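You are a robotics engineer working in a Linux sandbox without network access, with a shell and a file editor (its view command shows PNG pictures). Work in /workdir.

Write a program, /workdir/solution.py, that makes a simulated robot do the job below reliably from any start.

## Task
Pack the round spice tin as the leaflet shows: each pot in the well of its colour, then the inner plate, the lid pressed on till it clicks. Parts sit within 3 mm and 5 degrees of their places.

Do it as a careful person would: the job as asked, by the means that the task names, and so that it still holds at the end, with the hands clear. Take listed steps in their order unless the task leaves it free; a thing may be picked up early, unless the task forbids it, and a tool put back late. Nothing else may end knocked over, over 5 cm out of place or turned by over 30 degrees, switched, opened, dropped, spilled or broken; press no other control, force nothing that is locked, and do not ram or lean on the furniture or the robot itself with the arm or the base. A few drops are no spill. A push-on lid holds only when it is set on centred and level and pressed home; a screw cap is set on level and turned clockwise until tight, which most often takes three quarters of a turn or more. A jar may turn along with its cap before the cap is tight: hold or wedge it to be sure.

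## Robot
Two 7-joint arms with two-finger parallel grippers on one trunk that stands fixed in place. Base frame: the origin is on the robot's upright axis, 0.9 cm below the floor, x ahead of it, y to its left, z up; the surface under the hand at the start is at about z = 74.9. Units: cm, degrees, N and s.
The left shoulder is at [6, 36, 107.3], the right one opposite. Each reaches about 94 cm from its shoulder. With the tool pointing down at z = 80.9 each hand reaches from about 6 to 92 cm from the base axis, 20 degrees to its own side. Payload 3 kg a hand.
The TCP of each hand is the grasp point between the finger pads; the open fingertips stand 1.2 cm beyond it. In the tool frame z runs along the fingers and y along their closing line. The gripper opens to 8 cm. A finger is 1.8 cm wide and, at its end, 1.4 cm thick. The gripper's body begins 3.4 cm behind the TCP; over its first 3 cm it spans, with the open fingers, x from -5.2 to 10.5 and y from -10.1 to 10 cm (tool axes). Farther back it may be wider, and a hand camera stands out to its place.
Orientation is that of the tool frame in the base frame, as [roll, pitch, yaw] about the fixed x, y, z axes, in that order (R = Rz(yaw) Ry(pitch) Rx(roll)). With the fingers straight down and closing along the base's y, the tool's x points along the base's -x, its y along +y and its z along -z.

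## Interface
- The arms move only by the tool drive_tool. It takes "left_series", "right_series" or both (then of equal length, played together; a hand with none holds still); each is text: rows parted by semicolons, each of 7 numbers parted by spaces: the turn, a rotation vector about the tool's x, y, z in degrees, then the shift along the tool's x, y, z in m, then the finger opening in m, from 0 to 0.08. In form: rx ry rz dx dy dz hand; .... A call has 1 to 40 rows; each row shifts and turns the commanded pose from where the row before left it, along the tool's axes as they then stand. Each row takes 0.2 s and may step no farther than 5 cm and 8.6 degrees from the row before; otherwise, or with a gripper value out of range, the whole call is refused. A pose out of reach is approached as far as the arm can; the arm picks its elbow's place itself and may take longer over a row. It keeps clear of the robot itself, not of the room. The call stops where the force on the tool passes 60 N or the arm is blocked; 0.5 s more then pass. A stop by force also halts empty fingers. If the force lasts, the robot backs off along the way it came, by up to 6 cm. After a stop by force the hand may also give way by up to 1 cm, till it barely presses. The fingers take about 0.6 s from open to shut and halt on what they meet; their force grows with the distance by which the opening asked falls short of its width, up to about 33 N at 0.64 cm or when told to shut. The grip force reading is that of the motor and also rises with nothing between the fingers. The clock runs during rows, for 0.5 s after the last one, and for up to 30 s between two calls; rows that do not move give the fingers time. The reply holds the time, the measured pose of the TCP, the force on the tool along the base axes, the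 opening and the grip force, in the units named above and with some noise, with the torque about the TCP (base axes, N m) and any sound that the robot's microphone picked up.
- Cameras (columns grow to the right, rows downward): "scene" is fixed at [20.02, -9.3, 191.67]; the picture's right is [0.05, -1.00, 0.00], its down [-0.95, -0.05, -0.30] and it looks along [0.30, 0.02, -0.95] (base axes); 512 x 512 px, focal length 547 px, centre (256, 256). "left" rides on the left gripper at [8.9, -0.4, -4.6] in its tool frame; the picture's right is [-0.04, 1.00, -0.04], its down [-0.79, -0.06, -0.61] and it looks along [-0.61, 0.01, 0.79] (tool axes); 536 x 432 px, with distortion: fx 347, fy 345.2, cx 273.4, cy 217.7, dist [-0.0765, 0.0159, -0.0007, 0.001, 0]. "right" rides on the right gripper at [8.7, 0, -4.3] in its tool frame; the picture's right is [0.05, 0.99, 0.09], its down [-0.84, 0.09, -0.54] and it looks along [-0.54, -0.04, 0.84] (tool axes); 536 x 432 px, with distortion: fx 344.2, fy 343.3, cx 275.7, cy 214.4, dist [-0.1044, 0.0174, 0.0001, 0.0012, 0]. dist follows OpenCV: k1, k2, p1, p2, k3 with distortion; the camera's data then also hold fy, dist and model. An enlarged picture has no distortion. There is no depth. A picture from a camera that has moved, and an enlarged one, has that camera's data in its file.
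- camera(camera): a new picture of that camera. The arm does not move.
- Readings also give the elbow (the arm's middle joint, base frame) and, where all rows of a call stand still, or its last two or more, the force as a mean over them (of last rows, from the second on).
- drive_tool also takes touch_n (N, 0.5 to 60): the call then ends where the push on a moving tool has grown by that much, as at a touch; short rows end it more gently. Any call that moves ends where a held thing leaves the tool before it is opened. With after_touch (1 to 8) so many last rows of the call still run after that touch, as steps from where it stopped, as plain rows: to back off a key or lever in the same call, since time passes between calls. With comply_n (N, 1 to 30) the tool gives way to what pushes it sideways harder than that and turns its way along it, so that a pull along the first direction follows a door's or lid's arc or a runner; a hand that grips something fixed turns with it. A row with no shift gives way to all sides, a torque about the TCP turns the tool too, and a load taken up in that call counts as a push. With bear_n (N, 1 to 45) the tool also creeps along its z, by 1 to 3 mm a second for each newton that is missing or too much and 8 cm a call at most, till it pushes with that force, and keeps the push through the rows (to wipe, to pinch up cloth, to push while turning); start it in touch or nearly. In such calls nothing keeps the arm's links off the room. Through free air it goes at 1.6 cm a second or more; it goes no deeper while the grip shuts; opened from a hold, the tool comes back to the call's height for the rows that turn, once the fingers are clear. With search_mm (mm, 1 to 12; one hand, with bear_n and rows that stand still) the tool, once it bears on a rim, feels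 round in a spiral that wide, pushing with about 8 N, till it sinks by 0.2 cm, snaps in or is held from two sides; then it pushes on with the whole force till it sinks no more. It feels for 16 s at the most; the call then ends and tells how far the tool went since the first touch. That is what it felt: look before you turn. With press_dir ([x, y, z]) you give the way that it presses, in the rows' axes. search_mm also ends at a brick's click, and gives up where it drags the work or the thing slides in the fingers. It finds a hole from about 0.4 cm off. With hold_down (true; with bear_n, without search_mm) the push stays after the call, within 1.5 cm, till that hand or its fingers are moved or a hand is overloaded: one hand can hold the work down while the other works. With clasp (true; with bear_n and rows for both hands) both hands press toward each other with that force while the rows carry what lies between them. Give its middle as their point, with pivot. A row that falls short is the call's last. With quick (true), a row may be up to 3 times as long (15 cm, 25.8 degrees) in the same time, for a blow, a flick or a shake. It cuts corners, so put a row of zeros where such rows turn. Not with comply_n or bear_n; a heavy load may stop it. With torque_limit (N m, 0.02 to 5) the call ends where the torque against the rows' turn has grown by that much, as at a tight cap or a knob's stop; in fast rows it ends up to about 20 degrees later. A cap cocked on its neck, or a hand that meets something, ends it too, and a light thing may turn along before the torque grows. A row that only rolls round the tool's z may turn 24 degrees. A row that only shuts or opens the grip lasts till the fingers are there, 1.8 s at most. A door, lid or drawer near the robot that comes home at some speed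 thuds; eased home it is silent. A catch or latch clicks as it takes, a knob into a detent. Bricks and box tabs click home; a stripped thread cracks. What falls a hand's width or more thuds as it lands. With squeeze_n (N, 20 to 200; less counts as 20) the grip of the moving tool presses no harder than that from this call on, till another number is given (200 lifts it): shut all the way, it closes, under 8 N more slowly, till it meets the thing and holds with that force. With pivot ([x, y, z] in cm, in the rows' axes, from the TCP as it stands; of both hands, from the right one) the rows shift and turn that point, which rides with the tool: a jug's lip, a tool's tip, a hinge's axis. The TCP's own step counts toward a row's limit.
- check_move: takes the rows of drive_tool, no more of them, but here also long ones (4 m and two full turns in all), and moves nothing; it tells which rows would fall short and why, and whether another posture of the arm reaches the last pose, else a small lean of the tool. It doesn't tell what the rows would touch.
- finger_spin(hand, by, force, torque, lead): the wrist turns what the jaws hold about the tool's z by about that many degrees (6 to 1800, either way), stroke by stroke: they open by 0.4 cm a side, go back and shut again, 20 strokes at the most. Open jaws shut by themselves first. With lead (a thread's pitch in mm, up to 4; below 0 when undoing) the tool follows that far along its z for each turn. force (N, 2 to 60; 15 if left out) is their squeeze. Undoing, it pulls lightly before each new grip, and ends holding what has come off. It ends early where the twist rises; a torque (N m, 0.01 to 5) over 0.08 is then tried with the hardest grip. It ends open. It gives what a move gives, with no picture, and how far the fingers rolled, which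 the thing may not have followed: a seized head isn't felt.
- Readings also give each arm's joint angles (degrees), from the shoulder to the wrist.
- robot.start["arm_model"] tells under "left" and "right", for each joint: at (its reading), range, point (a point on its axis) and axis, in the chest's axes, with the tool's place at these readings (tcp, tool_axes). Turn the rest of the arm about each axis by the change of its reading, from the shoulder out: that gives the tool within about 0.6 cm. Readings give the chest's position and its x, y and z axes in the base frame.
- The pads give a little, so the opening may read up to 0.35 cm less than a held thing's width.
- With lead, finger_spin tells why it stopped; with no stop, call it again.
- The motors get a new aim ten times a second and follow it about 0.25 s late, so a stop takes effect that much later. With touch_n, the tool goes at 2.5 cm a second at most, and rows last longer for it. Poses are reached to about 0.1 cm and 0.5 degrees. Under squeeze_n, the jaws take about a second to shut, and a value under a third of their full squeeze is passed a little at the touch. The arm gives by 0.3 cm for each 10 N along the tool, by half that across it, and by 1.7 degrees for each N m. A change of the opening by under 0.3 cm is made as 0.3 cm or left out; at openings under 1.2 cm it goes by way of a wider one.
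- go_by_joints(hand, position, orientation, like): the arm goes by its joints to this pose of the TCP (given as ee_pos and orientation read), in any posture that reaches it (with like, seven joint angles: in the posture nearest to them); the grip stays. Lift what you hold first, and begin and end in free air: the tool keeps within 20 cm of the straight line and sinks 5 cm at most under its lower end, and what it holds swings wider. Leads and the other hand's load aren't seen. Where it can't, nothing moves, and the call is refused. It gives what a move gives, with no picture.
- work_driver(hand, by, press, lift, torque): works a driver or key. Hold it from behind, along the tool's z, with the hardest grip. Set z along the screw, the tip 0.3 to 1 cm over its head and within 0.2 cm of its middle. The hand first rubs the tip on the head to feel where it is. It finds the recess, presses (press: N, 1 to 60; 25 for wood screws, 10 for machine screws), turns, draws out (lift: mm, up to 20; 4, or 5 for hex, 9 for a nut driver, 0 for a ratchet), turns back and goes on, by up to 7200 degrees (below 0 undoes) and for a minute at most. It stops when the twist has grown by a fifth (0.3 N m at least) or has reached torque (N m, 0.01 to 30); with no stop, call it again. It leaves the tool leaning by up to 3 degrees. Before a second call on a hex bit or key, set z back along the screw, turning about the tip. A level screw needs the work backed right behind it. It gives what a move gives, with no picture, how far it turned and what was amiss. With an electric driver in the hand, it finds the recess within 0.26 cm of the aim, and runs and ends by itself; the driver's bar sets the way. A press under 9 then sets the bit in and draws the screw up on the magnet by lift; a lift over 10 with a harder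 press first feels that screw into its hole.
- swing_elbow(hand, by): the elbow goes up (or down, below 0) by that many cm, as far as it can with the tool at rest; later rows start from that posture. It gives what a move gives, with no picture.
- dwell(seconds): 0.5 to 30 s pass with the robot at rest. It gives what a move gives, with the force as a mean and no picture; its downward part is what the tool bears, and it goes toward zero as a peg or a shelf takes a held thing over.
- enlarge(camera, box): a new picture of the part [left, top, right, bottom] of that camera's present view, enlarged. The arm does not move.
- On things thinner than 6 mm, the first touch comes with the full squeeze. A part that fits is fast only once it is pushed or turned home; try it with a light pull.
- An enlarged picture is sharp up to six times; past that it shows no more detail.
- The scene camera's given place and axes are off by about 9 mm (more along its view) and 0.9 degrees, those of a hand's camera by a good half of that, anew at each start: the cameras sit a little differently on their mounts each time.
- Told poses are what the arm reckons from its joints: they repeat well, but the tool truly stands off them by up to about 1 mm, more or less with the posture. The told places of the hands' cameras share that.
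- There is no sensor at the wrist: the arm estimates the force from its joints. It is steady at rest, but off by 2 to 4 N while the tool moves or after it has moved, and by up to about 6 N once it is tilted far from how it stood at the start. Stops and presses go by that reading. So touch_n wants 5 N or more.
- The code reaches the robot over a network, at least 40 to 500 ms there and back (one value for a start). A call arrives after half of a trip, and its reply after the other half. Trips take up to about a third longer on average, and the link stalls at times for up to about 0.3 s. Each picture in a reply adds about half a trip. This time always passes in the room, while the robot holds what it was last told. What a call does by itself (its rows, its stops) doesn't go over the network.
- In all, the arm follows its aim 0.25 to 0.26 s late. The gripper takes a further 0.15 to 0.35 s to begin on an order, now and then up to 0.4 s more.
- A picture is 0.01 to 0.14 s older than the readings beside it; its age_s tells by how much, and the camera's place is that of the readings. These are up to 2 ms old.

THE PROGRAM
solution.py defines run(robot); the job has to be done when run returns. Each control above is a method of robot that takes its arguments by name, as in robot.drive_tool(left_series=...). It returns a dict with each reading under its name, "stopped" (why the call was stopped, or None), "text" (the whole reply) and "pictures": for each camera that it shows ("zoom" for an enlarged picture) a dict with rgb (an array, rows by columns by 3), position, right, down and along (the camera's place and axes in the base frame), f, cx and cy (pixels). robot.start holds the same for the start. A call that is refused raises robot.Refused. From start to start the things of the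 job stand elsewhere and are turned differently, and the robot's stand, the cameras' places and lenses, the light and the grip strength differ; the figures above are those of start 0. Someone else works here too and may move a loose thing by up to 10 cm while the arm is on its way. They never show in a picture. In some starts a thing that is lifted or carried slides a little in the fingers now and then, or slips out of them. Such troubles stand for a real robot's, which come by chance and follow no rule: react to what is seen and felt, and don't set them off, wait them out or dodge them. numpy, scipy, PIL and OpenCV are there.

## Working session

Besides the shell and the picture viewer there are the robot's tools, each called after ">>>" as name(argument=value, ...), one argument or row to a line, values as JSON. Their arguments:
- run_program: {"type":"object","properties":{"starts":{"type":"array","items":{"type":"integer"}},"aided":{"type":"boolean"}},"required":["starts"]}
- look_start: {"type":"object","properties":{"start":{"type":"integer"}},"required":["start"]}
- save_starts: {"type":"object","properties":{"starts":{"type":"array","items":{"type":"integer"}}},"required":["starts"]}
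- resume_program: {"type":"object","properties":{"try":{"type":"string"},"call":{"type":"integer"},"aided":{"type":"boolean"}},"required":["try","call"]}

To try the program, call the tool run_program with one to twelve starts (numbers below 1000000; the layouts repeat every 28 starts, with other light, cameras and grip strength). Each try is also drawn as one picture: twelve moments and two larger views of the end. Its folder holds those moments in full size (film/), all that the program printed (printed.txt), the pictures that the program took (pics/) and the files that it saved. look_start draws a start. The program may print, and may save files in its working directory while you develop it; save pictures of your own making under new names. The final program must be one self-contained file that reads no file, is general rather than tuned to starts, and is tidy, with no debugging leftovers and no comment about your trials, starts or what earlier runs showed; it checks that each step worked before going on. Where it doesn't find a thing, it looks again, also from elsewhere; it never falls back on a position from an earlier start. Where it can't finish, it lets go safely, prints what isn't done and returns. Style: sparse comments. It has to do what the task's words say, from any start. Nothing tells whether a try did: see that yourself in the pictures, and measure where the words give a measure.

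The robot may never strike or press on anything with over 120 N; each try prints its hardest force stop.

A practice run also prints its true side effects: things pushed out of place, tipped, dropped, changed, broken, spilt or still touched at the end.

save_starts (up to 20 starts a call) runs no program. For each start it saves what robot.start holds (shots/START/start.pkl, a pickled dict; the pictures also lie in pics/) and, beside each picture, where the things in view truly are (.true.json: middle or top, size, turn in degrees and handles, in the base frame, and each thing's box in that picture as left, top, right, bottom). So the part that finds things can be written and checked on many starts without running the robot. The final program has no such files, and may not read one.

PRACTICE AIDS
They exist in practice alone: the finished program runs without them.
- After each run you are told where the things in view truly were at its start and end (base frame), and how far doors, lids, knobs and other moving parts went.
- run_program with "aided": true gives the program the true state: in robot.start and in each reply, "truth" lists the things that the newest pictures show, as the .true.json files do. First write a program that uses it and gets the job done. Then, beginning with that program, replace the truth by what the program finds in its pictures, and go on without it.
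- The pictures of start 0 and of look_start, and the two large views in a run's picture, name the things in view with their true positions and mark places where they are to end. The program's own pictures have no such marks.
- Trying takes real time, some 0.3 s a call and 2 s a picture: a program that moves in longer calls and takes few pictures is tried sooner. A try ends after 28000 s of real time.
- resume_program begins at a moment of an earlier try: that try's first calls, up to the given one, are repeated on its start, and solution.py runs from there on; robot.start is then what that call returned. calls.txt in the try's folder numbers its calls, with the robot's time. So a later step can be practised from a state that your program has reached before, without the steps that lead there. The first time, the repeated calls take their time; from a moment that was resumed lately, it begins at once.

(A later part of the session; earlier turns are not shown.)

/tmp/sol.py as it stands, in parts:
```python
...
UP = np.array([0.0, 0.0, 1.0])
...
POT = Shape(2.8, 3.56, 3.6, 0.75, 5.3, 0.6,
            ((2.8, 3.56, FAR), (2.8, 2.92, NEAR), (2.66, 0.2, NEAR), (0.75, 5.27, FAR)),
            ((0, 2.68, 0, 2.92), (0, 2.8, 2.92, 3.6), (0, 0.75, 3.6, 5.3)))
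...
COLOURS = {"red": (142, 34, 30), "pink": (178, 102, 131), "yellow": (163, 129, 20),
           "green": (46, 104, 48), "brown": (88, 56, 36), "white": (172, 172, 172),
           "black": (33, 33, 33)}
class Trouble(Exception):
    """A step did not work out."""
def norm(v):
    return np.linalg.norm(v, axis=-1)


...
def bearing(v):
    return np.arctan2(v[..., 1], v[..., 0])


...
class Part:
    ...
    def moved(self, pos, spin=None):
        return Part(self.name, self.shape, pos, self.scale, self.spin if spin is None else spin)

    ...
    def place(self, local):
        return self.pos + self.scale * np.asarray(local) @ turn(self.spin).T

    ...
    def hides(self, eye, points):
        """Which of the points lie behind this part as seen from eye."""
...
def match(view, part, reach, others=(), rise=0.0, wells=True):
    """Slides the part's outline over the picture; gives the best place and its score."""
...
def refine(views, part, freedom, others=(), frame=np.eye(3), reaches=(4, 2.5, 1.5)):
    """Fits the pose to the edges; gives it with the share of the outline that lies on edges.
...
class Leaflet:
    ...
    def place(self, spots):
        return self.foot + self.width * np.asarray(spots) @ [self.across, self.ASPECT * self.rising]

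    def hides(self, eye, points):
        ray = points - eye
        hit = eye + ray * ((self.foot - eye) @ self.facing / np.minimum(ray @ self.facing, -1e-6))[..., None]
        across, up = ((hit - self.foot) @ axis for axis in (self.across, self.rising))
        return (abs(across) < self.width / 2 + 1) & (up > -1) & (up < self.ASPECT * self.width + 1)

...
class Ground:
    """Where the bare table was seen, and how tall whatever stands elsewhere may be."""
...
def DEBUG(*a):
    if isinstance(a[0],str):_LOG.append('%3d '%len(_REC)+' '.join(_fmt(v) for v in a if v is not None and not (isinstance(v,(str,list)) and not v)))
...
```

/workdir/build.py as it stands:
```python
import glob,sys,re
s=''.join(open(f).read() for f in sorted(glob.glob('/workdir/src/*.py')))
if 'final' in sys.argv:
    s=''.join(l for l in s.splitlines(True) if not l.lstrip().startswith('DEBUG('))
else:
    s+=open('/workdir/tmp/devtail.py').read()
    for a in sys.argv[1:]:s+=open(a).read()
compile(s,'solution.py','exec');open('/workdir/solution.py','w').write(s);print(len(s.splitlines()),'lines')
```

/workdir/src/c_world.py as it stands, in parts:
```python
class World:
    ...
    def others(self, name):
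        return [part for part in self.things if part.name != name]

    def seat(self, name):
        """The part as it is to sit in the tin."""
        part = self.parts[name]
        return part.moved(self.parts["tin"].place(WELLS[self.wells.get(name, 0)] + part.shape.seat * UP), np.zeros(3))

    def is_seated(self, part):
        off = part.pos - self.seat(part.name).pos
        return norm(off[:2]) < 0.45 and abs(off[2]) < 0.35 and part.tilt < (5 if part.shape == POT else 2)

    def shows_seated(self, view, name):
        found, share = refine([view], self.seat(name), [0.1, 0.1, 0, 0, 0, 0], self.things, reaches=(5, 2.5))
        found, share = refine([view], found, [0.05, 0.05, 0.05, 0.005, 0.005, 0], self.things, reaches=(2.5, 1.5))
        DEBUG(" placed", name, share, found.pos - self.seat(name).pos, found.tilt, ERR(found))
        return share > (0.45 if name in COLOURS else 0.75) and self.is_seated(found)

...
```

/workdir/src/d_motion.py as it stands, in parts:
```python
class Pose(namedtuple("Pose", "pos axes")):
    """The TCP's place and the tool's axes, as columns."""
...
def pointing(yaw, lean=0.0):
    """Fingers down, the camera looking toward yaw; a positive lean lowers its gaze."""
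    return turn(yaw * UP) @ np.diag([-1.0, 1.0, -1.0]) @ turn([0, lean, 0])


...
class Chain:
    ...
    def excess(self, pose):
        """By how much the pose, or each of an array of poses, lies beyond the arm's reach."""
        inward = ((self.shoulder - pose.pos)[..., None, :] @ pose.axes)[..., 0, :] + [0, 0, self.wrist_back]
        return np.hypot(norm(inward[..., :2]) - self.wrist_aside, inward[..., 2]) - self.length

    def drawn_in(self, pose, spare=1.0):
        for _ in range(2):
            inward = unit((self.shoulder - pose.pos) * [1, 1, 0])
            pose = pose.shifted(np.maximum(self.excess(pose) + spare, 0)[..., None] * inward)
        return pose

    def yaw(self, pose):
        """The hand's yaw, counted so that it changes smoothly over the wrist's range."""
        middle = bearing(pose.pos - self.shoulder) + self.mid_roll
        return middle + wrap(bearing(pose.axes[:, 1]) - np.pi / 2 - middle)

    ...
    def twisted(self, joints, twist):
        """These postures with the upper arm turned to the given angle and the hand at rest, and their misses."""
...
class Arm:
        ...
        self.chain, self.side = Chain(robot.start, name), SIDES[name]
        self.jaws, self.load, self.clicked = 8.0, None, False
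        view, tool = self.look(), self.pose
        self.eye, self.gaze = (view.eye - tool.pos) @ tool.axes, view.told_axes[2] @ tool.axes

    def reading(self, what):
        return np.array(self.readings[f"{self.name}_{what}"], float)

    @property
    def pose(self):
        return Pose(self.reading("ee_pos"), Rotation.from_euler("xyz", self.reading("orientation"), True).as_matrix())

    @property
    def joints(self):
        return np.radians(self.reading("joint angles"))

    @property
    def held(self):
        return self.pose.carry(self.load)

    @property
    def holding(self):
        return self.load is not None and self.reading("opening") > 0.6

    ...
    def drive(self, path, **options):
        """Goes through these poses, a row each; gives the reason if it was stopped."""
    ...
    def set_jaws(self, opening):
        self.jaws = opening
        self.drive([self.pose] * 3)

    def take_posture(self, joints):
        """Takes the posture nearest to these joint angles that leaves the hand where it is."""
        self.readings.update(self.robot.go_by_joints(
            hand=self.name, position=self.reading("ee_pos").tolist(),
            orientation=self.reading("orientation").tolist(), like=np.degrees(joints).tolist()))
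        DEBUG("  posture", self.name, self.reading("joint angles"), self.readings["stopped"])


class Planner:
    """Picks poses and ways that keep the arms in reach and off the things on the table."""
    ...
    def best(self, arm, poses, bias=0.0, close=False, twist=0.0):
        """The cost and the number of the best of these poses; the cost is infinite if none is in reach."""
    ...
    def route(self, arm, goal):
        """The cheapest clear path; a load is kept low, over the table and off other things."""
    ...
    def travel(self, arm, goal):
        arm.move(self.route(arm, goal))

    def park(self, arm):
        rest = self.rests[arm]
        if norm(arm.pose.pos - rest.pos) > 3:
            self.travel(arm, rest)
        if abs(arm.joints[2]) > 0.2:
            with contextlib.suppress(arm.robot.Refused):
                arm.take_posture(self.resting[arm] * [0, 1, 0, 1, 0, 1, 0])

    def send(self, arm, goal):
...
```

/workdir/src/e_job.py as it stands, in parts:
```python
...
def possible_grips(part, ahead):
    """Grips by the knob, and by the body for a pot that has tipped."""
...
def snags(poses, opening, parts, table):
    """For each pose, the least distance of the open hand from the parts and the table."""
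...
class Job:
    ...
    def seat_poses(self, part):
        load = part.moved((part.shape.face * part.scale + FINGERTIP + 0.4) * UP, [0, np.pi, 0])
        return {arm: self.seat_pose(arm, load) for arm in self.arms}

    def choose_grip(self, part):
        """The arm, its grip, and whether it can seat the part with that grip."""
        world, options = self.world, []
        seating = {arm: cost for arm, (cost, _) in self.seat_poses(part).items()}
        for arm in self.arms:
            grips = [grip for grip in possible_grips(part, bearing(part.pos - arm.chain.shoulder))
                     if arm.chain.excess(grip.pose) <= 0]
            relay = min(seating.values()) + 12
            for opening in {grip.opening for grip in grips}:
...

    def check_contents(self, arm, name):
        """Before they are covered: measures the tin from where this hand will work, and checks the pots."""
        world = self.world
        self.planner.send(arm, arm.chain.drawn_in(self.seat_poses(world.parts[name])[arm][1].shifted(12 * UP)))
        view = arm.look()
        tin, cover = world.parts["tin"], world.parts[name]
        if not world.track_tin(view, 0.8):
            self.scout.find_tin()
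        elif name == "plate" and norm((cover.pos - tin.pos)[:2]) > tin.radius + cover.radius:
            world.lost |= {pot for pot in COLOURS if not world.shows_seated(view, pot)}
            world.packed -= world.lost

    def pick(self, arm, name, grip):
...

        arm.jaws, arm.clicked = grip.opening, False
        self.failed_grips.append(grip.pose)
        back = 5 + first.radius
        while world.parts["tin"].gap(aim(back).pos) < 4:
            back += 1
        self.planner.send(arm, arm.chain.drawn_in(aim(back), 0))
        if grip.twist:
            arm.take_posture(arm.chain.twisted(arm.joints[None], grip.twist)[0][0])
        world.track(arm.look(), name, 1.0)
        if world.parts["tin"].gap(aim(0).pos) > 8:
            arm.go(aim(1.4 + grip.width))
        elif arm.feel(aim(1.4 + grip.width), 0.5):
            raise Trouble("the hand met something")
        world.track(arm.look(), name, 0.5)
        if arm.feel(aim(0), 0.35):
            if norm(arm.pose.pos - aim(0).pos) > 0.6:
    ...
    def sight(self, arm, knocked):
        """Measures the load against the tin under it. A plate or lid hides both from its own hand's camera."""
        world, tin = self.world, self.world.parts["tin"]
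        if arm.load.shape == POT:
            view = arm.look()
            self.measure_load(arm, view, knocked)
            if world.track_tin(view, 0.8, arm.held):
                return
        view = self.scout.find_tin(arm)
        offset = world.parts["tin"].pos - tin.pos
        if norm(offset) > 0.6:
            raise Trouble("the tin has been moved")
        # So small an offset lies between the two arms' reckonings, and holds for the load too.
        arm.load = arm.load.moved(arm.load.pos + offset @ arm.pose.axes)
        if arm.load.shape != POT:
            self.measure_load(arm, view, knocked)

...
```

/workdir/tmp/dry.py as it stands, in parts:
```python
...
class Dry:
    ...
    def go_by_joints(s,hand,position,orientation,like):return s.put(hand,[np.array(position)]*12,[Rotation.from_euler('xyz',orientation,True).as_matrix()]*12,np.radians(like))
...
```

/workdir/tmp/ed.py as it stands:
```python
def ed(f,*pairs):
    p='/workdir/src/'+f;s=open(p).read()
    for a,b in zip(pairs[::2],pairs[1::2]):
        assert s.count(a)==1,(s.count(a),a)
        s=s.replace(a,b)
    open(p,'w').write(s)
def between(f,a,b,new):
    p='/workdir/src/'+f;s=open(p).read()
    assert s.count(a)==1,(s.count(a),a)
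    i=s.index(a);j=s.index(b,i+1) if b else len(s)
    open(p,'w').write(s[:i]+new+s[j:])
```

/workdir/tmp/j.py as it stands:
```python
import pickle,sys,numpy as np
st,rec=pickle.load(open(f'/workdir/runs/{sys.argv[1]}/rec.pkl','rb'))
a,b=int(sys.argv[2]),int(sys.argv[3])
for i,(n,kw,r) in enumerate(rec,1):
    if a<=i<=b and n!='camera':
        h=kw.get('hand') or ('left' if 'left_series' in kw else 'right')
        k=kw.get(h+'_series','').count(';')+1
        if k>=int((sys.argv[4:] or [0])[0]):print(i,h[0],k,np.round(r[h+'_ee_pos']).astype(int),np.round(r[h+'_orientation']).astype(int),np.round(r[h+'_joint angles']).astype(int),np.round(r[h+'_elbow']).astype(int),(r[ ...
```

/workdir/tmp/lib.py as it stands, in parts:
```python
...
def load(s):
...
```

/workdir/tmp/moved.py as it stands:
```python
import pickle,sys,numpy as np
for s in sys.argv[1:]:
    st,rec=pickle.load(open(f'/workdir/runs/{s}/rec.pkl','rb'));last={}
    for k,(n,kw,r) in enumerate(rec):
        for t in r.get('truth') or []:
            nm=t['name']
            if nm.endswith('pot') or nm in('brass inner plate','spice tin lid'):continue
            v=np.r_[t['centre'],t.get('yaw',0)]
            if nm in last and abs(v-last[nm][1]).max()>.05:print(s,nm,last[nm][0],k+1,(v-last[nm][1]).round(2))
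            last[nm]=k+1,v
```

```bash
cd /workdir/tmp; python3 st.py 013; python3 moved.py $(cd ../runs; ls -d 013*) | awk '{print}' | cut -c1-90 | head -40; grep -l "hardest\|leant\|blocked" ../runs/013*/log.txt; bash hi $(cd ../runs; ls -d 013*)
```

```text
left 90
   013_start15 222  left 2.14
   013_start17 332  left 0.37
   013_start16 235  left 0.29
   013_start13 294  left 0.24
   013_start15 245  left 0.24
   013_start19 225  left 0.22
   013_start19 183  left -0.28
   013_start11 119  left -0.27
load 90
   013_start18 222  load 0.38 [-0.05 0.00 5.04] [-0.05 0.01 5.19] 0.22 err[0.01 0.04 -0.23] tilt 0
   013_start17 102  load 0.49 [0.00 -0.00 5.24] [0.00 -0.01 5.47] 0.10 err[-0.10 0.06 -0.24] tilt 0
   013_start16 231  load 0.60 [-0.14 -0.26 2.54] [-0.14 -0.20 2.36] 0.32 err[0.01 0.29 0.02] tilt 0
   013_start11 279  load 0.85 [0.04 -0.12 2.47] [0.04 -0.13 2.41] 0.28 err[-0.08 -0.19 0.05] tilt 0
   013_start13 94  load 0.52 [0.03 -0.00 5.59] [0.03 -0.05 5.86] 0.20 err[0.05 -0.07 -0.29] tilt 1
   013_start11 115  load 0.64 [-0.02 0.00 4.97] [-0.02 -0.06 5.25] 0.32 err[-0.03 -0.05 -0.28] tilt 0
placed lid 10
   013_start13 309  placed lid 0.96 [-0.00 0.03 0.03] 0.12 err[0.06 -0.01 -0.05] tilt 0
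   013_start16 244  placed lid 0.98 [-0.05 -0.30 0.05] 0.13 err[-0.02 0.06 -0.07] tilt 0
   013_start19 236  placed lid 0.98 [-0.15 -0.21 0.03] 0.17 err[-0.04 -0.02 0.04] tilt 0
   013_start4 321  placed lid 0.99 [-0.15 -0.01 0.08] 0.11 err[-0.03 0.02 -0.04] tilt 0
   013_start17 341  placed lid 0.98 [0.03 -0.05 0.01] 0.37 err[-0.02 0.05 -0.01] tilt 0
placed plate 10
   013_start4 293  placed plate 0.76 [0.02 -0.01 0.08] 0.41 err[0.05 -0.11 -0.06] tilt 0
   013_start19 207  placed plate 0.95 [-0.03 0.11 0.06] 0.55 err[0.09 0.03 0.04] tilt 0
   013_start11 266  placed plate 0.88 [0.07 -0.08 0.13] 0.71 err[-0.03 -0.03 0.05] tilt 0
   013_start14 232  placed plate 0.95 [0.07 -0.00 0.16] 0.16 err[-0.02 -0.07 0.16] tilt 0
   013_start11 266  placed plate 0.88 [0.07 -0.08 0.13] 0.71 err[-0.03 -0.03 0.05] tilt 0
placed pot 147
   013_start19 189  placed black 0.59 [0.04 0.10 0.00] 1.48 err[-0.01 -0.01 -0.01] tilt 0
   013_start18 232  placed brown 0.62 [-0.08 0.13 -0.00] 0.79 err[-0.02 0.02 -0.12] tilt 0
   013_start4 218  placed black 0.64 [-0.08 -0.02 0.05] 1.41 err[-0.04 -0.01 -0.07] tilt 0
   013_start16 196  placed brown 0.79 [0.25 -0.02 -0.03] 1.38 err[0.09 -0.08 -0.15] tilt 0
   013_start13 260  placed pink 0.72 [-0.24 0.03 -0.00] 0.82 err[-0.12 -0.02 -0.05] tilt 0
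   013_start18 232  placed pink 0.83 [-0.03 0.13 0.19] 2.50 err[-0.05 0.14 0.07] tilt 0
   013_start18 232  placed pink 0.83 [-0.03 0.13 0.19] 2.50 err[-0.05 0.14 0.07] tilt 0
searched 1
   013_start15 223  searched [0.12 0.77 -0.16]
see lid 20
   013_start4 300  see lid 0.95 0.61 [-0.02 0.03 0.00] err[-0.07 0.09 -0.08] tilt 0
   013_start17 321  see lid 0.97 0.74 [0.01 0.07 -0.00] err[0.02 0.19 0.03] tilt 0
see plate 22
   013_start17 281  see plate 0.76 0.68 [0.13 0.06 0.00] err[0.17 0.22 -0.03] tilt 0
   013_start17 281  see plate 0.76 0.68 [0.13 0.06 0.00] err[0.17 0.22 -0.03] tilt 0
see pot 205
   013_start17 216  see brown 0.00 0.00 [0.00 0.00 0.00] err[0.01 0.12 0.00] tilt 0
   013_start4 91  see green 0.01 0.00 [0.41 0.41 0.00] err[9.73 -1.20 -0.09] tilt 0
   013_start14 135  see green -0.04 0.07 [-0.54 0.15 0.00] err[4.11 -7.33 -0.08] tilt 0
   013_start17 203  see brown 0.04 0.00 [-1.01 -1.01 0.00] err[7.19 -1.36 0.00] tilt 0
   013_start13 107  see red 0.03 0.20 [0.45 0.52 0.00] err[5.67 4.76 -0.08] tilt 0
   013_start11 127  see red 0.84 0.83 [0.05 0.03 0.00] err[-0.17 -0.06 -0.06] tilt 0
tin 214
   013_start13 260  tin 0.80 0.46 [-0.03 0.05 0.00] err[0.04 0.03 -0.07] tilt 0
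   013_start13 250  tin 0.81 0.70 [0.01 0.02 0.00] err[0.07 -0.00 -0.07] tilt 0
   013_start4 84  tin 0.91 0.60 [-0.02 0.01 0.00] err[-0.04 0.07 -0.08] tilt 0
   013_start4 255  tin 0.86 0.66 [0.01 -0.01 0.00] err[-0.01 0.05 -0.08] tilt 0
   013_start4 76  tin 0.91 0.62 [0.02 -0.00 0.00] err[-0.02 -0.04 -0.08] tilt 0
   013_start16 231  tin 0.94 0.78 [0.11 0.26 0.00] err[0.03 0.25 -0.11] tilt 0
   013_start11 258  tin 0.93 0.84 [-0.07 -0.13 0.00] err[-0.17 -0.18 -0.08] tilt 0
   013_start11 279  tin 0.96 0.81 [-0.02 -0.13 0.00] err[-0.12 -0.19 -0.08] tilt 0
013_start15 round spice tin 222 223 [ 0.   0.7  0.  -2. ]
013_start15 round spice tin 223 224 [0.1 0.  0.  0. ]
013_start16 round spice tin 64 65 [0.1 0.  0.  0. ]
013_start16 round spice tin 238 239 [0.1 0.  0.  0. ]
013_start16 round spice tin 240 241 [-0.1 -0.1  0.   0. ]
013_start18 kulfi mould 2 32 [  26.4   94.3    0.  -206. ]
013_start18 kulfi mould 35 38 [-26.4 -94.3   0.  206. ]
013_start18 kulfi mould 41 44 [  26.4   94.3    0.  -206. ]
013_start18 kulfi mould 95 98 [-26.4 -94.3   0.  206. ]
013_start18 kulfi mould 99 120 [  26.4   94.3    0.  -206. ]
013_start18 round spice tin 279 280 [-0.1  0.   0.   0. ]
013_start18 round spice tin 281 282 [-0.1  0.   0.   0. ]
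013_start19 round spice tin 231 232 [-0.1 -0.1  0.   0. ]
013_start19 round spice tin 232 233 [0. 0. 0. 1.]
013_start2 round spice tin 259 260 [-0.1  0.   0.   0. ]
013_start2 round spice tin 260 261 [ 0.  -0.1  0.   0. ]
013_start4 round spice tin 79 80 [ 0.  -0.1  0.   0. ]
013_start4 round spice tin 184 185 [0.  0.1 0.  1. ]
013_start4 round spice tin 250 251 [ 0.  -0.1  0.   0. ]
013_start4 round spice tin 251 252 [ 0.  0.  0. -1.]
013_start4 round spice tin 309 310 [0.  0.1 0.  0. ]
013_start4 round spice tin 316 317 [0. 0. 0. 1.]
013_start4 round spice tin 317 318 [ 0.  -0.1  0.   0. ]
013_start4 round spice tin 318 319 [-0.1  0.   0.   0. ]
013_start11  36  route right 7 30.55 4.26 43.71
013_start11 230  fallen brown 3 1.21 0.85 [62.25 62.73 74.41] 1.32 err[-0.00 -0.00 -0.12] tilt 0
013_start13 116  fallen red 3 1.27 0.78 [75.63 31.23 73.44] 1.26 err[0.00 -0.03 -0.04] tilt 0
013_start13 190  fallen pink 3 1.44 0.75 [47.10 10.06 73.40] 1.66 err[0.06 -0.01 -0.08] tilt 0
013_start14 146  fallen green 3 1.45 0.92 [46.26 9.56 72.95] 0.56 err[-0.02 0.04 -0.12] tilt 0
013_start15  76  relay 8.84 [47.01 -16.01 80.53] -15.10
013_start15 145  relay 9.44 [39.05 -0.03 80.61] -25.00
013_start15 151  route right 31 1454.65 193.64 53.08
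013_start16 177  fallen brown 3 1.31 0.78 [66.86 27.60 72.92] 2.20 err[-0.04 0.00 -0.21] tilt 0
013_start17 129  fallen red 3 1.40 0.79 [69.43 -35.39 75.06] 1.50 err[-0.01 0.15 0.06] tilt 0
013_start17 212  fallen brown 3 1.18 0.80 [65.18 -12.79 75.07] 2.17 err[0.01 0.14 0.07] tilt 0
013_start17 225  fallen brown 3 1.28 0.82 [65.15 -12.79 75.05] 2.27 err[-0.02 0.13 0.05] tilt 0
013_start17 232  route right 26 28.11 5.21 7.89
013_start17 255  route right 38 53.17 9.14 53.00
013_start17 259  fallen brown 3 1.34 0.81 [76.92 -16.57 75.02] 1.69 err[-0.02 0.16 0.02] tilt 0
013_start17 296  fallen plate 3 1.46 0.82 [64.89 6.56 74.99] 1.15 err[-0.03 0.08 -0.04] tilt 0
013_start17 342  route right 31 1074.81 162.61 53.00
013_start18 136  route left 0 153.73 10.89 13.85
013_start2 184 grasp brown 36.14 right 12.90 -40.00 1.51 4.94 -0.45 False
013_start2 216  route right 25 1323.08 107.37 54.35
013_start4 102  fallen green 3 1.28 0.74 [72.04 45.61 73.33] 2.01 err[-0.02 0.04 -0.07] tilt 0
013_start4 153  fallen red 3 1.38 0.69 [54.15 17.14 73.35] 1.43 err[-0.01 0.03 -0.05] tilt 0
013_start4 238  fallen yellow 3 1.42 0.76 [74.11 -38.45 73.33] 0.99 err[-0.06 -0.03 -0.07] tilt 0
```

```bash
cd /workdir/tmp; python3 j.py 013_start15 145 156; echo; python3 j.py 013_start2 214 220; echo; python3 j.py 013_start17 338 344; bash lg 013_start15 206 228 "route|look|placed [a-z]*[^e] "
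```

```text
145 r 5 [ 92 -42  83] [-180   25  176] [-3 67 -2 55  2 32  0] [ 38 -38 112] 
146 r 40 [39  0 83] [-180   25  152] [ 87  20 -35 140 -35  24 114] [ 12 -19 135] 
147 r 4 [39  0 82] [-180   25  151] [ 92  24 -40 140 -28  21 111] [ 10 -17 133] 
148 r 16 [39  0 81] [180  25 151] [ 99  29 -45 140 -17  18 103] [  8 -15 132] stopped in row 9 (right hand): the force on the to
149 r 1 [39  0 81] [180  25 151] [ 99  29 -45 140 -17  18 103] [  8 -15 132] 
150 r 3 [39  0 81] [180  25 151] [ 99  29 -45 140 -17  18 103] [  8 -15 132] 
151 r 6 [36  1 87] [180  25 151] [111  17 -55 142 -24  29 108] [  7 -21 136] 
152 r 28 [ 45 -34 128] [180   0 180] [ 74 -47 -42 114 -30 103  34] [  6 -56 133] 
153 r 1 [ 45 -34 128] [-180    0  180] [  1 -28   2 116   1  93   2] [ -2 -36 139] 
154 l 21 [39  0 88] [180   0 148] [ 12  10  35 140 -11  32  23] [ 17  29 137] 
156 l 4 [39  0 83] [180   0 148] [ 13  19  32 138 -22  27  31] [ 22  28 135] 

214 r 3 [ 63 -11  80] [-180    0  -96] [ 53  42 -30 108  32  38 -81] [ 25 -17 126] 
215 r 8 [ 63 -11  90] [-180    0  -96] [ 58  31 -37 110  25  47 -77] [ 22 -20 131] 
217 r 25 [ 45 -34 128] [180   0 180] [ 48 -36 -31 116 -17  95  21] [  1 -48 137] 
218 r 1 [ 45 -34 128] [ 180    0 -180] [  1 -29   1 117   1  92   2] [ -2 -36 139] 
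219 r 21 [ 63 -17  94] [ 180    0 -105] [ 12  17   6 116  -2  47 -55] [ 23 -31 135] 

338 r 1 [ 52 -11  86] [-180    0  120] [ 73  24 -42 131  28  35  70] [ 17 -20 134] 
339 r 3 [ 52 -11  86] [180   0 120] [ 73  23 -42 131  28  35  69] [ 17 -20 134] 
340 r 11 [ 52 -11 100] [180   0 120] [ 82   3 -53 128   3  50  87] [ 14 -30 139] 
342 l 20 [ 45  34 128] [-180    0  180] [  1 -28   1 116   1  92   2] [ -2  36 139] 
343 r 26 [ 45 -34 128] [-180    0  180] [ 57 -38 -35 115 -21  98  25] [  2 -50 136] 
344 r 1 [ 45 -34 128] [-180    0  180] [  1 -28   2 116   1  92   2] [ -2 -36 139] 
206  tin 0.89 0.90 [0.03 -0.01 -0.00] err[-0.01 -0.06 0.00] tilt 0
206 grasp plate 0.26 left 49.80 0.00 1.90 0.00 0.00 True
207 L 6 [57.61 3.64 95.41] [-0.08 0.00 -0.06] [-0.10 -0.10 -0.20] 2.61
208  tin 0.89 0.94 [-0.01 0.01 0.00] err[-0.02 -0.05 0.00] tilt 0
208  placed white 0.81 [0.03 0.01 -0.00] 0.88 err[-0.05 -0.03 0.04] tilt 0
209 L 10 [61.38 26.08 91.78] [0.15 0.01 -0.12] [-0.70 0.60 -0.30] 3.71
210  see plate 0.93 0.94 [0.04 0.02 0.00] err[-0.03 -0.01 0.03] tilt 0
211 L 7 [61.13 26.11 80.18] [-0.14 0.02 -0.01] [-1.30 -0.30 -0.30] 3.71
212  see plate 0.84 0.92 [0.03 -0.01 -0.00] err[-0.01 -0.03 0.03] tilt 0
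213 L 10 [61.40 26.02 76.93] [0.11 -0.05 0.04] [-0.80 -0.20 -0.10] 3.71
214 L 3 [61.40 26.02 76.93] [0.00 0.00 0.00] [-2.10 0.10 0.80] 1.80
215 L 5 [61.38 26.01 79.36] [-0.02 -0.01 -0.07] [-2.40 0.60 -4.00] 1.80
216 L 13 [57.64 3.74 87.94] [-0.06 0.07 0.04] [-0.80 0.10 -2.90] 1.80
217 R 20 [58.50 -20.72 101.91] [0.03 0.02 -0.00] [0.00 2.20 1.20] 2.58
218  tin 0.87 0.90 [-0.03 -0.15 -0.00] err[-0.05 -0.19 0.00] tilt 0
218  load 0.60 [0.13 -0.11 2.01] [0.13 -0.05 2.10] 0.41 err[-0.10 -0.16 -0.13] tilt 0
219 L 3 [57.76 3.59 87.18] [0.03 -0.02 -0.00] [-1.70 -1.40 -1.90] 1.80
220 L 1 [57.66 3.65 86.80] [-0.07 0.04 0.02] [-1.60 -1.30 -3.10] 1.80
221 L 3 [57.76 3.59 86.62] [0.03 -0.02 0.04] [-2.00 -0.80 -3.40] 1.80
222 L 31 [57.79 3.64 85.69] [0.06 0.03 3.34] [-1.00 0.20 -2.60] 1.80 row 9: TOUCH
222  left 2.14
223 L 5 [57.85 4.38 83.39] [0.06 0.74 -2.30] [-9.00 2.40 0.70] 1.80 ['the left tool went since the first touch: [0.06, 0.77, -0.07]']
223  searched [0.12 0.77 -0.16]
224 L 1 [57.90 4.38 83.39] [0.05 0.00 -0.10] [-6.10 0.60 -3.00] 1.80
225 L 3 [57.90 4.39 83.41] [0.00 0.01 0.02] [-0.90 1.50 -0.20] 2.81
226 L 11 [58.09 4.53 97.42] [0.20 0.12 0.01] [-0.30 0.20 -0.70] 2.81
227  tin 0.97 0.99 [0.13 0.83 0.00] err[-0.02 -0.07 0.00] tilt 0
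227  placed plate 0.88 [0.08 0.02 0.12] 0.39 err[-0.04 -0.04 0.18] tilt 0
227 grasp lid 0.28 right 88.42 0.00 2.53 0.00 0.00 True
228 L 18 [44.95 34.07 127.91] [-0.05 0.07 -0.09] [-0.60 0.20 -0.20] 2.81
```

```bash
cd /workdir/tmp; python3 - <<'E'
from ed import *
ed('d_motion.py','''    def take_posture(self, joints):
        """Takes the posture nearest to these joint angles that leaves the hand where it is."""
        self.readings.update(self.robot.go_by_joints(
            hand=self.name, position=self.reading("ee_pos").tolist(),
            orientation=self.reading("orientation").tolist(), like=np.degrees(joints).tolist()))
''','''    def take_posture(self, pose, joints):
        """Goes to the pose in the posture nearest to these joint angles."""
        angles = Rotation.from_matrix(pose.axes).as_euler("xyz", True)
        try:
            self.readings.update(self.robot.go_by_joints(hand=self.name, position=pose.pos.tolist(),
                                                         orientation=angles.tolist(), like=np.degrees(joints).tolist()))
        except self.robot.Refused as refusal:
            raise Trouble(f"the {self.name} arm can't change its posture") from refusal
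''',
"""        rest = self.rests[arm]
        if norm(arm.pose.pos - rest.pos) > 3:
            self.travel(arm, rest)
        if abs(arm.joints[2]) > 0.2:
            with contextlib.suppress(arm.robot.Refused):
                arm.take_posture(self.resting[arm] * [0, 1, 0, 1, 0, 1, 0])
""","""        rest, pose = self.rests[arm], arm.pose
        # Drawn back by rows, a twisted arm would swing its elbow out sideways.
        if abs(arm.joints[2]) > 0.25:
            rise = self.world.table + Ground.TALLEST + 7 - pose.pos[2]
            if rise > 0:
                self.travel(arm, arm.chain.drawn_in(Pose(pose.pos + rise * UP, pointing(arm.chain.yaw(pose))), 2))
            with contextlib.suppress(Trouble):
                arm.take_posture(rest, self.resting[arm] * [0, 1, 0, 1, 0, 1, 0])
        if norm(arm.pose.pos - rest.pos) > 3:
            self.travel(arm, rest)
""")
ed('c_world.py',"return norm(off[:2]) < 0.45 and abs(off[2]) < 0.35 and part.tilt < (5 if part.shape == POT else 2)",
"""aside, tilt = (0.6, 5) if part.shape == POT else (0.9, 2)
        return norm(off[:2]) < aside and abs(off[2]) < 0.4 and part.tilt < tilt""",
"""        found, share = refine([view], self.seat(name), [0.1, 0.1, 0, 0, 0, 0], self.things, reaches=(5, 2.5))
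""","""        found = match(view, self.seat(name), 0.9)[0] if name == "lid" else self.seat(name)
        found, share = refine([view], found, [0.1, 0.1, 0, 0, 0, 0], self.things, reaches=(5, 2.5))
""","(0.45 if name in COLOURS else 0.75)","(0.45 if name in COLOURS else 0.6)")
ed('e_job.py',"""        if norm(offset) > 0.6:
            raise Trouble("the tin has been moved")
        # So small an offset lies between the two arms' reckonings, and holds for the load too.
        arm.load = arm.load.moved(arm.load.pos + offset @ arm.pose.axes)
""","""        if norm(offset) > (2 if knocked else 0.6):
            raise Trouble("the tin has been moved")
        if not knocked:
            # So small an offset lies between the two arms' reckonings, and holds for the load too.
            arm.load = arm.load.moved(arm.load.pos + offset @ arm.pose.axes)
""")
between('e_job.py','    def choose_grip(','    def check_contents','''    def grip_costs(self, arm, part, grips):
        """Costs for grips that are awkward, snag, leave the part out of sight or are like those that failed."""
        world, poses = self.world, [grip.pose for grip in grips]
        pos, axes = (np.array(column) for column in zip(*poses))
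        costs = 300 * np.maximum(0.2 - snags(poses, grips[0].opening, world.things, world.table), 0)
        costs += [grip.cost for grip in grips] + 0.01 * norm(pos - arm.pose.pos)
        costs += np.maximum(arm.chain.excess(Pose(pos, axes)) + 1.5, 0)
        for other in world.others(part.name):
            costs += 8 * other.hides(pos + axes @ (arm.eye - 3 * UP), part.place(part.shape.top / 2 * UP))
        for old in self.failed_grips:
            costs += 60 * np.maximum(1 - norm(norm(axes - old.axes)), 0) * (norm(pos - old.pos) < 2)
        return costs

    def choose_grip(self, part):
        """The arm, its grip, and whether it can seat the part with that grip."""
        seating, options = {arm: cost for arm, (cost, _) in self.seat_poses(part).items()}, []
        relay = min(seating.values()) + 12
        for arm, by_knob in itertools.product(self.arms, (True, False)):
            grips = [grip for grip in possible_grips(part, bearing(part.pos - arm.chain.shoulder))
                     if grip.by_knob == by_knob and arm.chain.excess(grip.pose) <= 0]
            if not grips:
                continue
            direct = [grip.by_knob and grip.lean == 0 and seating[arm] <= relay for grip in grips]
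            bias = self.grip_costs(arm, part, grips) + np.where(direct, seating[arm], relay)
            for twist in (0.0, 0.45, -0.45):
                cost, k = self.planner.best(arm, [grip.pose for grip in grips], bias + 25 * abs(twist), True, twist)
                options.append((cost, arm, grips[k]._replace(twist=twist), direct[k]))
                if cost < bias.min() + 15:
                    break
        cost, *choice = min(options, key=lambda option: option[0], default=[np.inf])
        if cost == np.inf:
            raise Trouble("it is out of reach")
        DEBUG("grasp", part.name, cost, choice[0].name, np.degrees(choice[0].chain.yaw(choice[1].pose)), np.degrees(choice[1].lean), choice[1].width, choice[1].cost, choice[1].twist, choice[2])
        return choice

''')
ed('e_job.py','''    @property
    def opening(self):
        return self.width + (1.8 if self.width < 4 else 1.2)

    @property
    def can_seat(self):
        return self.lean == 0 and self.width < 4
''','''    @property
    def by_knob(self):
        return self.width < 4

    @property
    def opening(self):
        return self.width + (1.8 if self.by_knob else 1.2)
''',"arm.take_posture(arm.chain.twisted(","arm.take_posture(arm.pose, arm.chain.twisted(")
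E
cat > inj.py <<'E'


# injected slips near the tin
_rng=np.random.default_rng(int(_time.time()*1000)%2**31)
_todo=set(_rng.choice(list(COLOURS),NPOT,replace=False))|set(DISCS)
_travel=Planner.travel
def _t(self,arm,goal):
    tin=self.world.parts.get('tin')
    if arm.load and arm.load.name in _todo and norm((goal.pos-tin.pos)[:2])<8:
        _todo.remove(arm.load.name);path=self.route(arm,goal)
        ks=[k for k,p in enumerate(path) if norm((p.pos-tin.pos)[:2])<ZONE+arm.load.radius]
        k=int(_rng.choice(ks));DEBUG('INJECT',arm.load.name,path[k].pos-tin.pos)
        arm.drive(path[:k+1]);load,arm.load=arm.load,None
        arm.jaws=float(arm.reading('opening'))+.6;arm.drive([arm.pose]*2);arm.load=load;arm.set_jaws(0.)
    _travel(self,arm,goal)
Planner.travel=_t
E
echo "
NPOT,DISCS,ZONE=2,[],9" > cfg.py; cat > el.py <<'E'
import pickle,sys,numpy as np,glob
for f in sorted(glob.glob(f'/workdir/runs/{sys.argv[1]}*/rec.pkl')):
    st,rec=pickle.load(open(f,'rb'));o=[]
    for h in('left','right'):
        o.append(max((abs(r[h+'_elbow'][1]),k+1) for k,(n,kw,r) in enumerate(rec) if h+'_elbow' in r))
    print(f.split('/')[3],*['%.0f@%d'%x for x in o],end='; ')
E
python3 el.py 013; bash dall 013_start15 013_start17; cd ..; python3 build.py tmp/cfg.py tmp/inj.py
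```

```text
013_start11 42@216 41@39; 013_start13 45@60 38@279; 013_start14 42@34 40@171; 013_start15 41@228 56@152; 013_start16 40@87 41@31; 013_start17 42@42 50@343; 013_start18 52@143 42@42; 013_start19 40@196 42@31; 013_start2 38@228 50@110; 013_start4 44@103 39@17; 013_start17 cpu 31.10383701324463 sim 398.20000000000005 miss 3
013_start15 cpu 33.60621786117554 sim 424.8 miss 0
013_start15   0  relay 9.39 [39.00 0.00 80.59] -25.00
013_start15   0  relay 8.82 [45.00 -16.00 80.51] -15.00
1910 lines
```

>>> run_program(
  starts=[20,21,22,23,24,25,26,27],
  aided=true,
)

```text
start 20: the program ran to its end; ended at 635 s after 256 calls; force stops 0; side effects: none; picture: runs/014_start20/film.png
truly, at the start (base frame, cm): round spice tin middle [54.0, -15.0, 78.0], turned -3.0 degrees; rock salt pot middle [66.0, -60.5, 76.3], turned -150.0 degrees; fennel pot middle [87.7, -52.0, 76.3], turned 96.0 degrees; chilli pot middle [74.7, -47.2, 76.3], turned -129.0 degrees; turmeric pot middle [76.7, 10.4, 76.3], turned -123.0 degrees; mustard pot middle [77.8, -19.1, 76.3], turned 168.0 degrees; salt pot middle [74.3, -10.4, 76.3], turned -173.0 degrees; ajwain pot middle [77.6, 2.1, 76.3], turned 111.0 degrees; brass inner plate middle [49.5, -38.6, 74.7], turned 26.0 degrees; spice tin lid middle [56.5, 10.1, 75.2], turned 13.0 degrees
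truly, at the end (base frame, cm): round spice tin middle [54.0, -15.0, 78.0], turned -3.0 degrees; brass inner plate middle [54.0, -15.0, 81.0], turned 75.0 degrees; spice tin lid middle [61.8, 5.4, 75.2], turned 13.0 degrees
green pot: it slipped out of the fingers; looking again
black pot: it slipped out of the fingers; looking again
lid: it isn't where it was; looking again
(views, world.parts[name], world.table, world.others(name)).find(place)
                               ~~~~~~~~~~^^^^^^^^^^^^^^^^^^^^^^^^^^^^^^^^^^^^^^^^^^^^^^^^^^^^^^^^^^^
  File "solution.py", line 585, in __init__
    self.patterns = np.array([self.pattern(elevation) for elevation in self.ELEVATIONS])
                              ~~~~~~~~~~~~^^^^^^^^^^^
  File "solution.py", line 602, in pattern
    return self.part.scale * np.vstack([points[some] - self.middle, tangents[some],
                                        ~~~~~~^^^^^^
IndexError: index 0 is out of bounds for axis 0 with size 0

start 21: the program ran to its end; ended at 543 s after 231 calls; force stops 0; side effects: md ajwain was dropped, not set down; picture: runs/014_start21/film.png
truly, at the start (base frame, cm): round spice tin middle [55.1, 10.2, 78.0], turned 22.0 degrees; mustard pot middle [40.0, 46.1, 76.3], turned 99.0 degrees; rock salt pot middle [74.1, -21.4, 76.3], turned -141.0 degrees; chilli pot middle [76.1, 55.0, 76.3], turned -88.0 degrees; ajwain pot middle [93.2, 39.4, 76.3], turned -73.0 degrees; turmeric pot middle [74.0, 20.8, 76.3], turned -126.0 degrees; salt pot middle [58.9, -35.8, 76.3], turned 34.0 degrees; fennel pot middle [68.8, -34.1, 76.3], turned -82.0 degrees; brass inner plate middle [60.7, 37.9, 74.8], turned 58.0 degrees; spice tin lid middle [54.9, -16.0, 75.3], turned 170.0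 degrees; pepper mill middle [71.8, -1.5, 82.7], turned -63.0 degrees; kitchen roll middle [56.4, 62.9, 85.2], turned -32.0 degrees
truly, at the end (base frame, cm): round spice tin middle [55.1, 10.2, 78.0], turned 22.0 degrees; mustard pot middle [55.1, 10.2, 76.9], turned 106.0 degrees; rock salt pot middle [74.1, -21.4, 76.3], turned -141.0 degrees; chilli pot middle [76.1, 55.0, 76.3], turned -88.0 degrees; ajwain pot middle [52.0, 26.4, 76.2], turned -148.0 degrees; turmeric pot middle [74.0, 20.8, 76.3], turned -126.0 degrees; salt pot middle [58.9, -35.8, 76.3], turned 34.0 degrees; fennel pot middle [68.8, -34.1, 76.3], turned -82.0 degrees; brass inner plate middle [60.7, 37.9, 74.8], turned 58.0 degrees; spice tin lid middle [54.9, -16.0, 75.3], turned 170.0 degrees
brown pot: it slipped out of the fingers; looking again
brown pot: it isn't where it was; looking again
brown pot: it isn't where it was; looking again
brown pot: it isn't where it was; looking again
brown pot: it isn't where it was; looking again
brown pot: it isn't where it was; looking again
brown pot: the hand met something; looking again
brown pot: the hand met something; looking again
brown pot: the hand met something; looking again
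Stopped: the brown pot won't go in.
Not packed: red pot, pink pot, yellow pot, green pot, brown pot, white pot, plate, lid.

start 22: the program ran to its end; ended at 640 s after 262 calls; force stops 0; side effects: none; picture: runs/014_start22/film.png
truly, at the start (base frame, cm): round spice tin middle [69.6, -14.2, 77.3], turned -84.0 degrees; ajwain pot middle [84.8, -8.2, 75.7], turned 127.0 degrees; rock salt pot middle [85.8, 14.4, 75.7], turned 116.0 degrees; chilli pot middle [70.0, -56.0, 75.7], turned 166.0 degrees; turmeric pot middle [85.2, -41.9, 75.7], turned 93.0 degrees; salt pot middle [83.5, -29.8, 75.7], turned 84.0 degrees; mustard pot middle [72.9, 35.2, 75.7], turned -49.0 degrees; fennel pot middle [61.3, 30.9, 75.7], turned -122.0 degrees; brass inner plate middle [54.3, 10.8, 74.2], turned 151.0 degrees; spice tin lid middle [64.1, -39.6, 74.7], turned 91.0 degrees
truly, at the end (base frame, cm): round spice tin middle [69.6, -14.3, 77.3], turned -84.0 degrees; ajwain pot middle [69.6, -14.2, 76.3], turned 23.0 degrees; rock salt pot middle [70.0, -19.8, 76.5], turned 97.0 degrees; chilli pot middle [75.1, -16.6, 76.3], turned 174.0 degrees; turmeric pot middle [74.4, -10.7, 76.3], turned 74.0 degrees; salt pot middle [83.5, -29.8, 75.7], turned 84.0 degrees; mustard pot middle [72.9, 35.2, 75.7], turned -49.0 degrees; fennel pot middle [61.3, 30.9, 75.7], turned -122.0 degrees; brass inner plate middle [54.3, 10.8, 74.2], turned 151.0 degrees; spice tin lid middle [64.1, -39.6, 74.7], turned 91.0 degrees
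pink pot: it slipped out of the fingers; looking again
pink pot: the hand met something; looking again
pink pot: the hand met something; looking again
pink pot: the hand met something; looking again
pink pot: the hand met something; looking again
pink pot: the hand met something; looking again
pink pot: the hand met something; looking again
pink pot: the hand met something; looking again
pink pot: the hand met something; looking again
Stopped: the pink pot won't go in.
Not packed: pink pot, green pot, white pot, black pot, plate, lid.

start 23: the program ran to its end; ended at 721 s after 331 calls; force stops 0; side effects: none; picture: runs/014_start23/film.png
truly, at the start (base frame, cm): round spice tin middle [55.2, 17.9, 79.1], turned 162.0 degrees; mustard pot middle [48.8, -30.4, 77.4], turned -61.0 degrees; rock salt pot middle [71.0, 14.2, 77.4], turned 120.0 degrees; chilli pot middle [75.2, 24.3, 77.4], turned -45.0 degrees; salt pot middle [84.5, 41.6, 77.4], turned 2.0 degrees; ajwain pot middle [89.4, -20.1, 77.4], turned -135.0 degrees; turmeric pot middle [65.8, -32.8, 77.4], turned 152.0 degrees; fennel pot middle [82.7, 49.9, 77.4], turned 34.0 degrees; brass inner plate middle [58.1, -9.6, 75.9], turned -25.0 degrees; spice tin lid middle [57.5, 40.5, 76.4], turned -170.0 degrees; vacuum flask middle [45.5, 61.5, 88.1], turned 172.0 degrees; steel tumbler middle [71.2, 60.9, 79.5], turned -109.0 degrees
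truly, at the end (base frame, cm): round spice tin middle [55.2, 17.9, 79.1], turned 162.0 degrees; mustard pot middle [55.1, 17.8, 78.0], turned -12.0 degrees; rock salt pot middle [69.1, 16.0, 77.6], turned -7.0 degrees; chilli pot middle [50.7, 13.8, 78.0], turned -114.0 degrees; salt pot middle [56.6, 12.0, 78.0], turned -79.0 degrees; ajwain pot middle [89.4, -20.1, 77.4], turned -135.0 degrees; turmeric pot middle [65.8, -32.8, 77.4], turned 152.0 degrees; fennel pot middle [82.7, 49.9, 77.4], turned 34.0 degrees; brass inner plate middle [58.1, -9.6, 75.9], turned -25.0 degrees; spice tin lid middle [57.5, 40.5, 76.4], turned -170.0 degrees
pink pot: it slipped out of the fingers; looking again
pink pot: it isn't where it was; looking again
Stopped: the pink pot won't go in.
Not packed: pink pot, yellow pot, green pot, brown pot, plate, lid.

start 24: the program ran to its end; ended at 592 s after 265 calls; force stops 0; side effects: none; picture: runs/014_start24/film.png
truly, at the start (base frame, cm): round spice tin middle [68.9, 2.7, 78.6], turned -112.0 degrees; salt pot middle [84.9, -31.1, 77.0], turned -8.0 degrees; rock salt pot middle [81.4, -40.7, 77.0], turned 49.0 degrees; chilli pot middle [91.4, 42.3, 77.0], turned -21.0 degrees; fennel pot middle [88.1, 6.6, 77.0], turned 9.0 degrees; ajwain pot middle [66.7, -48.8, 77.0], turned 122.0 degrees; turmeric pot middle [82.4, 22.3, 77.0], turned 57.0 degrees; mustard pot middle [81.9, -20.7, 77.0], turned 58.0 degrees; brass inner plate middle [57.1, 26.8, 75.4], turned -129.0 degrees; spice tin lid middle [62.2, -24.3, 75.9], turned 85.0 degrees
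truly, at the end (base frame, cm): round spice tin middle [68.8, 2.7, 78.6], turned -112.0 degrees; salt pot middle [68.8, 2.8, 77.5], turned 16.0 degrees; rock salt pot middle [81.4, -40.7, 77.0], turned 49.0 degrees; chilli pot middle [66.6, -2.5, 77.4], turned 20.0 degrees; fennel pot middle [74.9, 3.6, 77.5], turned -6.0 degrees; ajwain pot middle [66.7, -48.8, 77.0], turned 122.0 degrees; turmeric pot middle [82.4, 22.3, 77.0], turned 57.0 degrees; mustard pot middle [81.9, -20.7, 77.0], turned 58.0 degrees; brass inner plate middle [57.1, 26.8, 75.4], turned -129.0 degrees; spice tin lid middle [62.2, -24.3, 75.9], turned 85.0 degrees
white pot: it slipped out of the fingers; looking again
red pot: it slipped out of the fingers; looking again
red pot: the hand met something; looking again
red pot: the hand met something; looking again
red pot: the hand met something; looking again
red pot: the hand met something; looking again
red pot: the hand met something; looking again
red pot: the hand met something; looking again
red pot: the hand met something; looking again
red pot: the hand met something; looking again
Stopped: the red pot won't go in.
Not packed: red pot, pink pot, yellow pot, brown pot, black pot, plate, lid.

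start 25: the program ran to its end; ended at 642 s after 261 calls; force stops 0; side effects: none; picture: runs/014_start25/film.png
truly, at the start (base frame, cm): round spice tin middle [55.2, -13.5, 77.8], turned -45.0 degrees; mustard pot middle [73.5, 4.7, 76.2], turned 67.0 degrees; fennel pot middle [61.4, -53.1, 76.2], turned 145.0 degrees; chilli pot middle [84.4, 23.2, 76.2], turned -114.0 degrees; turmeric pot middle [46.8, 35.6, 76.2], turned 133.0 degrees; ajwain pot middle [77.2, 17.3, 76.2], turned -52.0 degrees; salt pot middle [65.8, -45.0, 76.2], turned -170.0 degrees; rock salt pot middle [75.5, -49.3, 76.2], turned -45.0 degrees; brass inner plate middle [40.2, -38.5, 74.6], turned -176.0 degrees; spice tin lid middle [49.6, 14.6, 75.2], turned -94.0 degrees; steel tumbler middle [23.2, -55.6, 78.3], turned 63.0 degrees; kitchen roll middle [65.1, 32.0, 85.1], turned -36.0 degrees
truly, at the end (base frame, cm): round spice tin middle [55.2, -13.5, 77.8], turned -45.0 degrees; mustard pot middle [55.1, -13.5, 76.7], turned 46.0 degrees; fennel pot middle [58.8, -17.4, 76.9], turned 67.0 degrees; chilli pot middle [60.8, -11.8, 76.7], turned -168.0 degrees; turmeric pot middle [56.8, -7.7, 76.7], turned 158.0 degrees; ajwain pot middle [77.2, 17.3, 76.2], turned -52.0 degrees; salt pot middle [65.8, -45.0, 76.2], turned -170.0 degrees; rock salt pot middle [75.5, -49.3, 76.2], turned -45.0 degrees; brass inner plate middle [40.2, -38.5, 74.6], turned -176.0 degrees; spice tin lid middle [49.6, 14.6, 75.2], turned -94.0 degrees
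green pot: it slipped out of the fingers; looking again
green pot: the hand met something; looking again
green pot: the hand met something; looking again
green pot: the hand met something; looking again
green pot: the hand met something; looking again
green pot: the hand met something; looking again
green pot: the hand met something; looking again
green pot: the hand met something; looking again
green pot: the hand met something; looking again
green pot: the hand met something; looking again
Stopped: the green pot won't go in.
Not packed: pink pot, green pot, brown pot, white pot, plate, lid.

start 26: the program ran to its end; ended at 610 s after 296 calls; force stops 0; side effects: none; picture: runs/014_start26/film.png
truly, at the start (base frame, cm): round spice tin middle [67.2, 15.2, 79.3], turned -65.0 degrees; mustard pot middle [54.7, 55.7, 77.6], turned 130.0 degrees; fennel pot middle [76.2, -21.6, 77.6], turned -174.0 degrees; chilli pot middle [77.2, 36.8, 77.6], turned -83.0 degrees; turmeric pot middle [57.3, -35.9, 77.6], turned -40.0 degrees; ajwain pot middle [70.4, -30.1, 77.6], turned -110.0 degrees; salt pot middle [76.5, 56.8, 77.6], turned 174.0 degrees; rock salt pot middle [84.9, -16.0, 77.6], turned -24.0 degrees; brass inner plate middle [56.3, 34.8, 76.0], turned 114.0 degrees; spice tin lid middle [55.6, -15.2, 76.5], turned 66.0 degrees; oil bottle middle [41.1, 64.9, 87.5], turned -152.0 degrees
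truly, at the end (base frame, cm): round spice tin middle [67.2, 15.2, 79.3], turned -65.0 degrees; spice tin lid middle [67.2, 15.2, 84.5], turned 97.0 degrees
green pot: it slipped out of the fingers; looking again
white pot: it slipped out of the fingers; looking again
The tin is packed and its lid has clicked.

start 27: the program ran to its end; ended at 694 s after 306 calls; force stops 0; side effects: none; picture: runs/014_start27/film.png
truly, at the start (base frame, cm): round spice tin middle [69.6, -8.8, 77.5], turned -75.0 degrees; mustard pot middle [47.2, -12.4, 75.9], turned -99.0 degrees; salt pot middle [92.5, 19.7, 75.9], turned -14.0 degrees; rock salt pot middle [66.6, 33.8, 75.9], turned 74.0 degrees; turmeric pot middle [67.3, -29.0, 75.9], turned 157.0 degrees; ajwain pot middle [85.5, 43.7, 75.9], turned -10.0 degrees; fennel pot middle [79.3, -34.0, 75.9], turned 93.0 degrees; brass inner plate middle [52.9, -50.1, 74.3], turned 72.0 degrees; spice tin lid middle [56.5, 21.1, 74.8], turned -61.0 degrees; leaflet middle [99.1, -7.1, 86.7], turned -95.0 degrees; oil bottle middle [93.7, -41.8, 85.8], turned 78.0 degrees
truly, at the end (base frame, cm): round spice tin middle [69.5, -8.8, 77.5], turned -75.0 degrees; brass inner plate middle [69.5, -8.8, 80.4], turned 119.0 degrees; spice tin lid middle [69.5, -8.8, 82.7], turned -96.0 degrees
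pink pot: it slipped out of the fingers; looking again
white pot: it slipped out of the fingers; looking again
The tin is packed and its lid has clicked.
```

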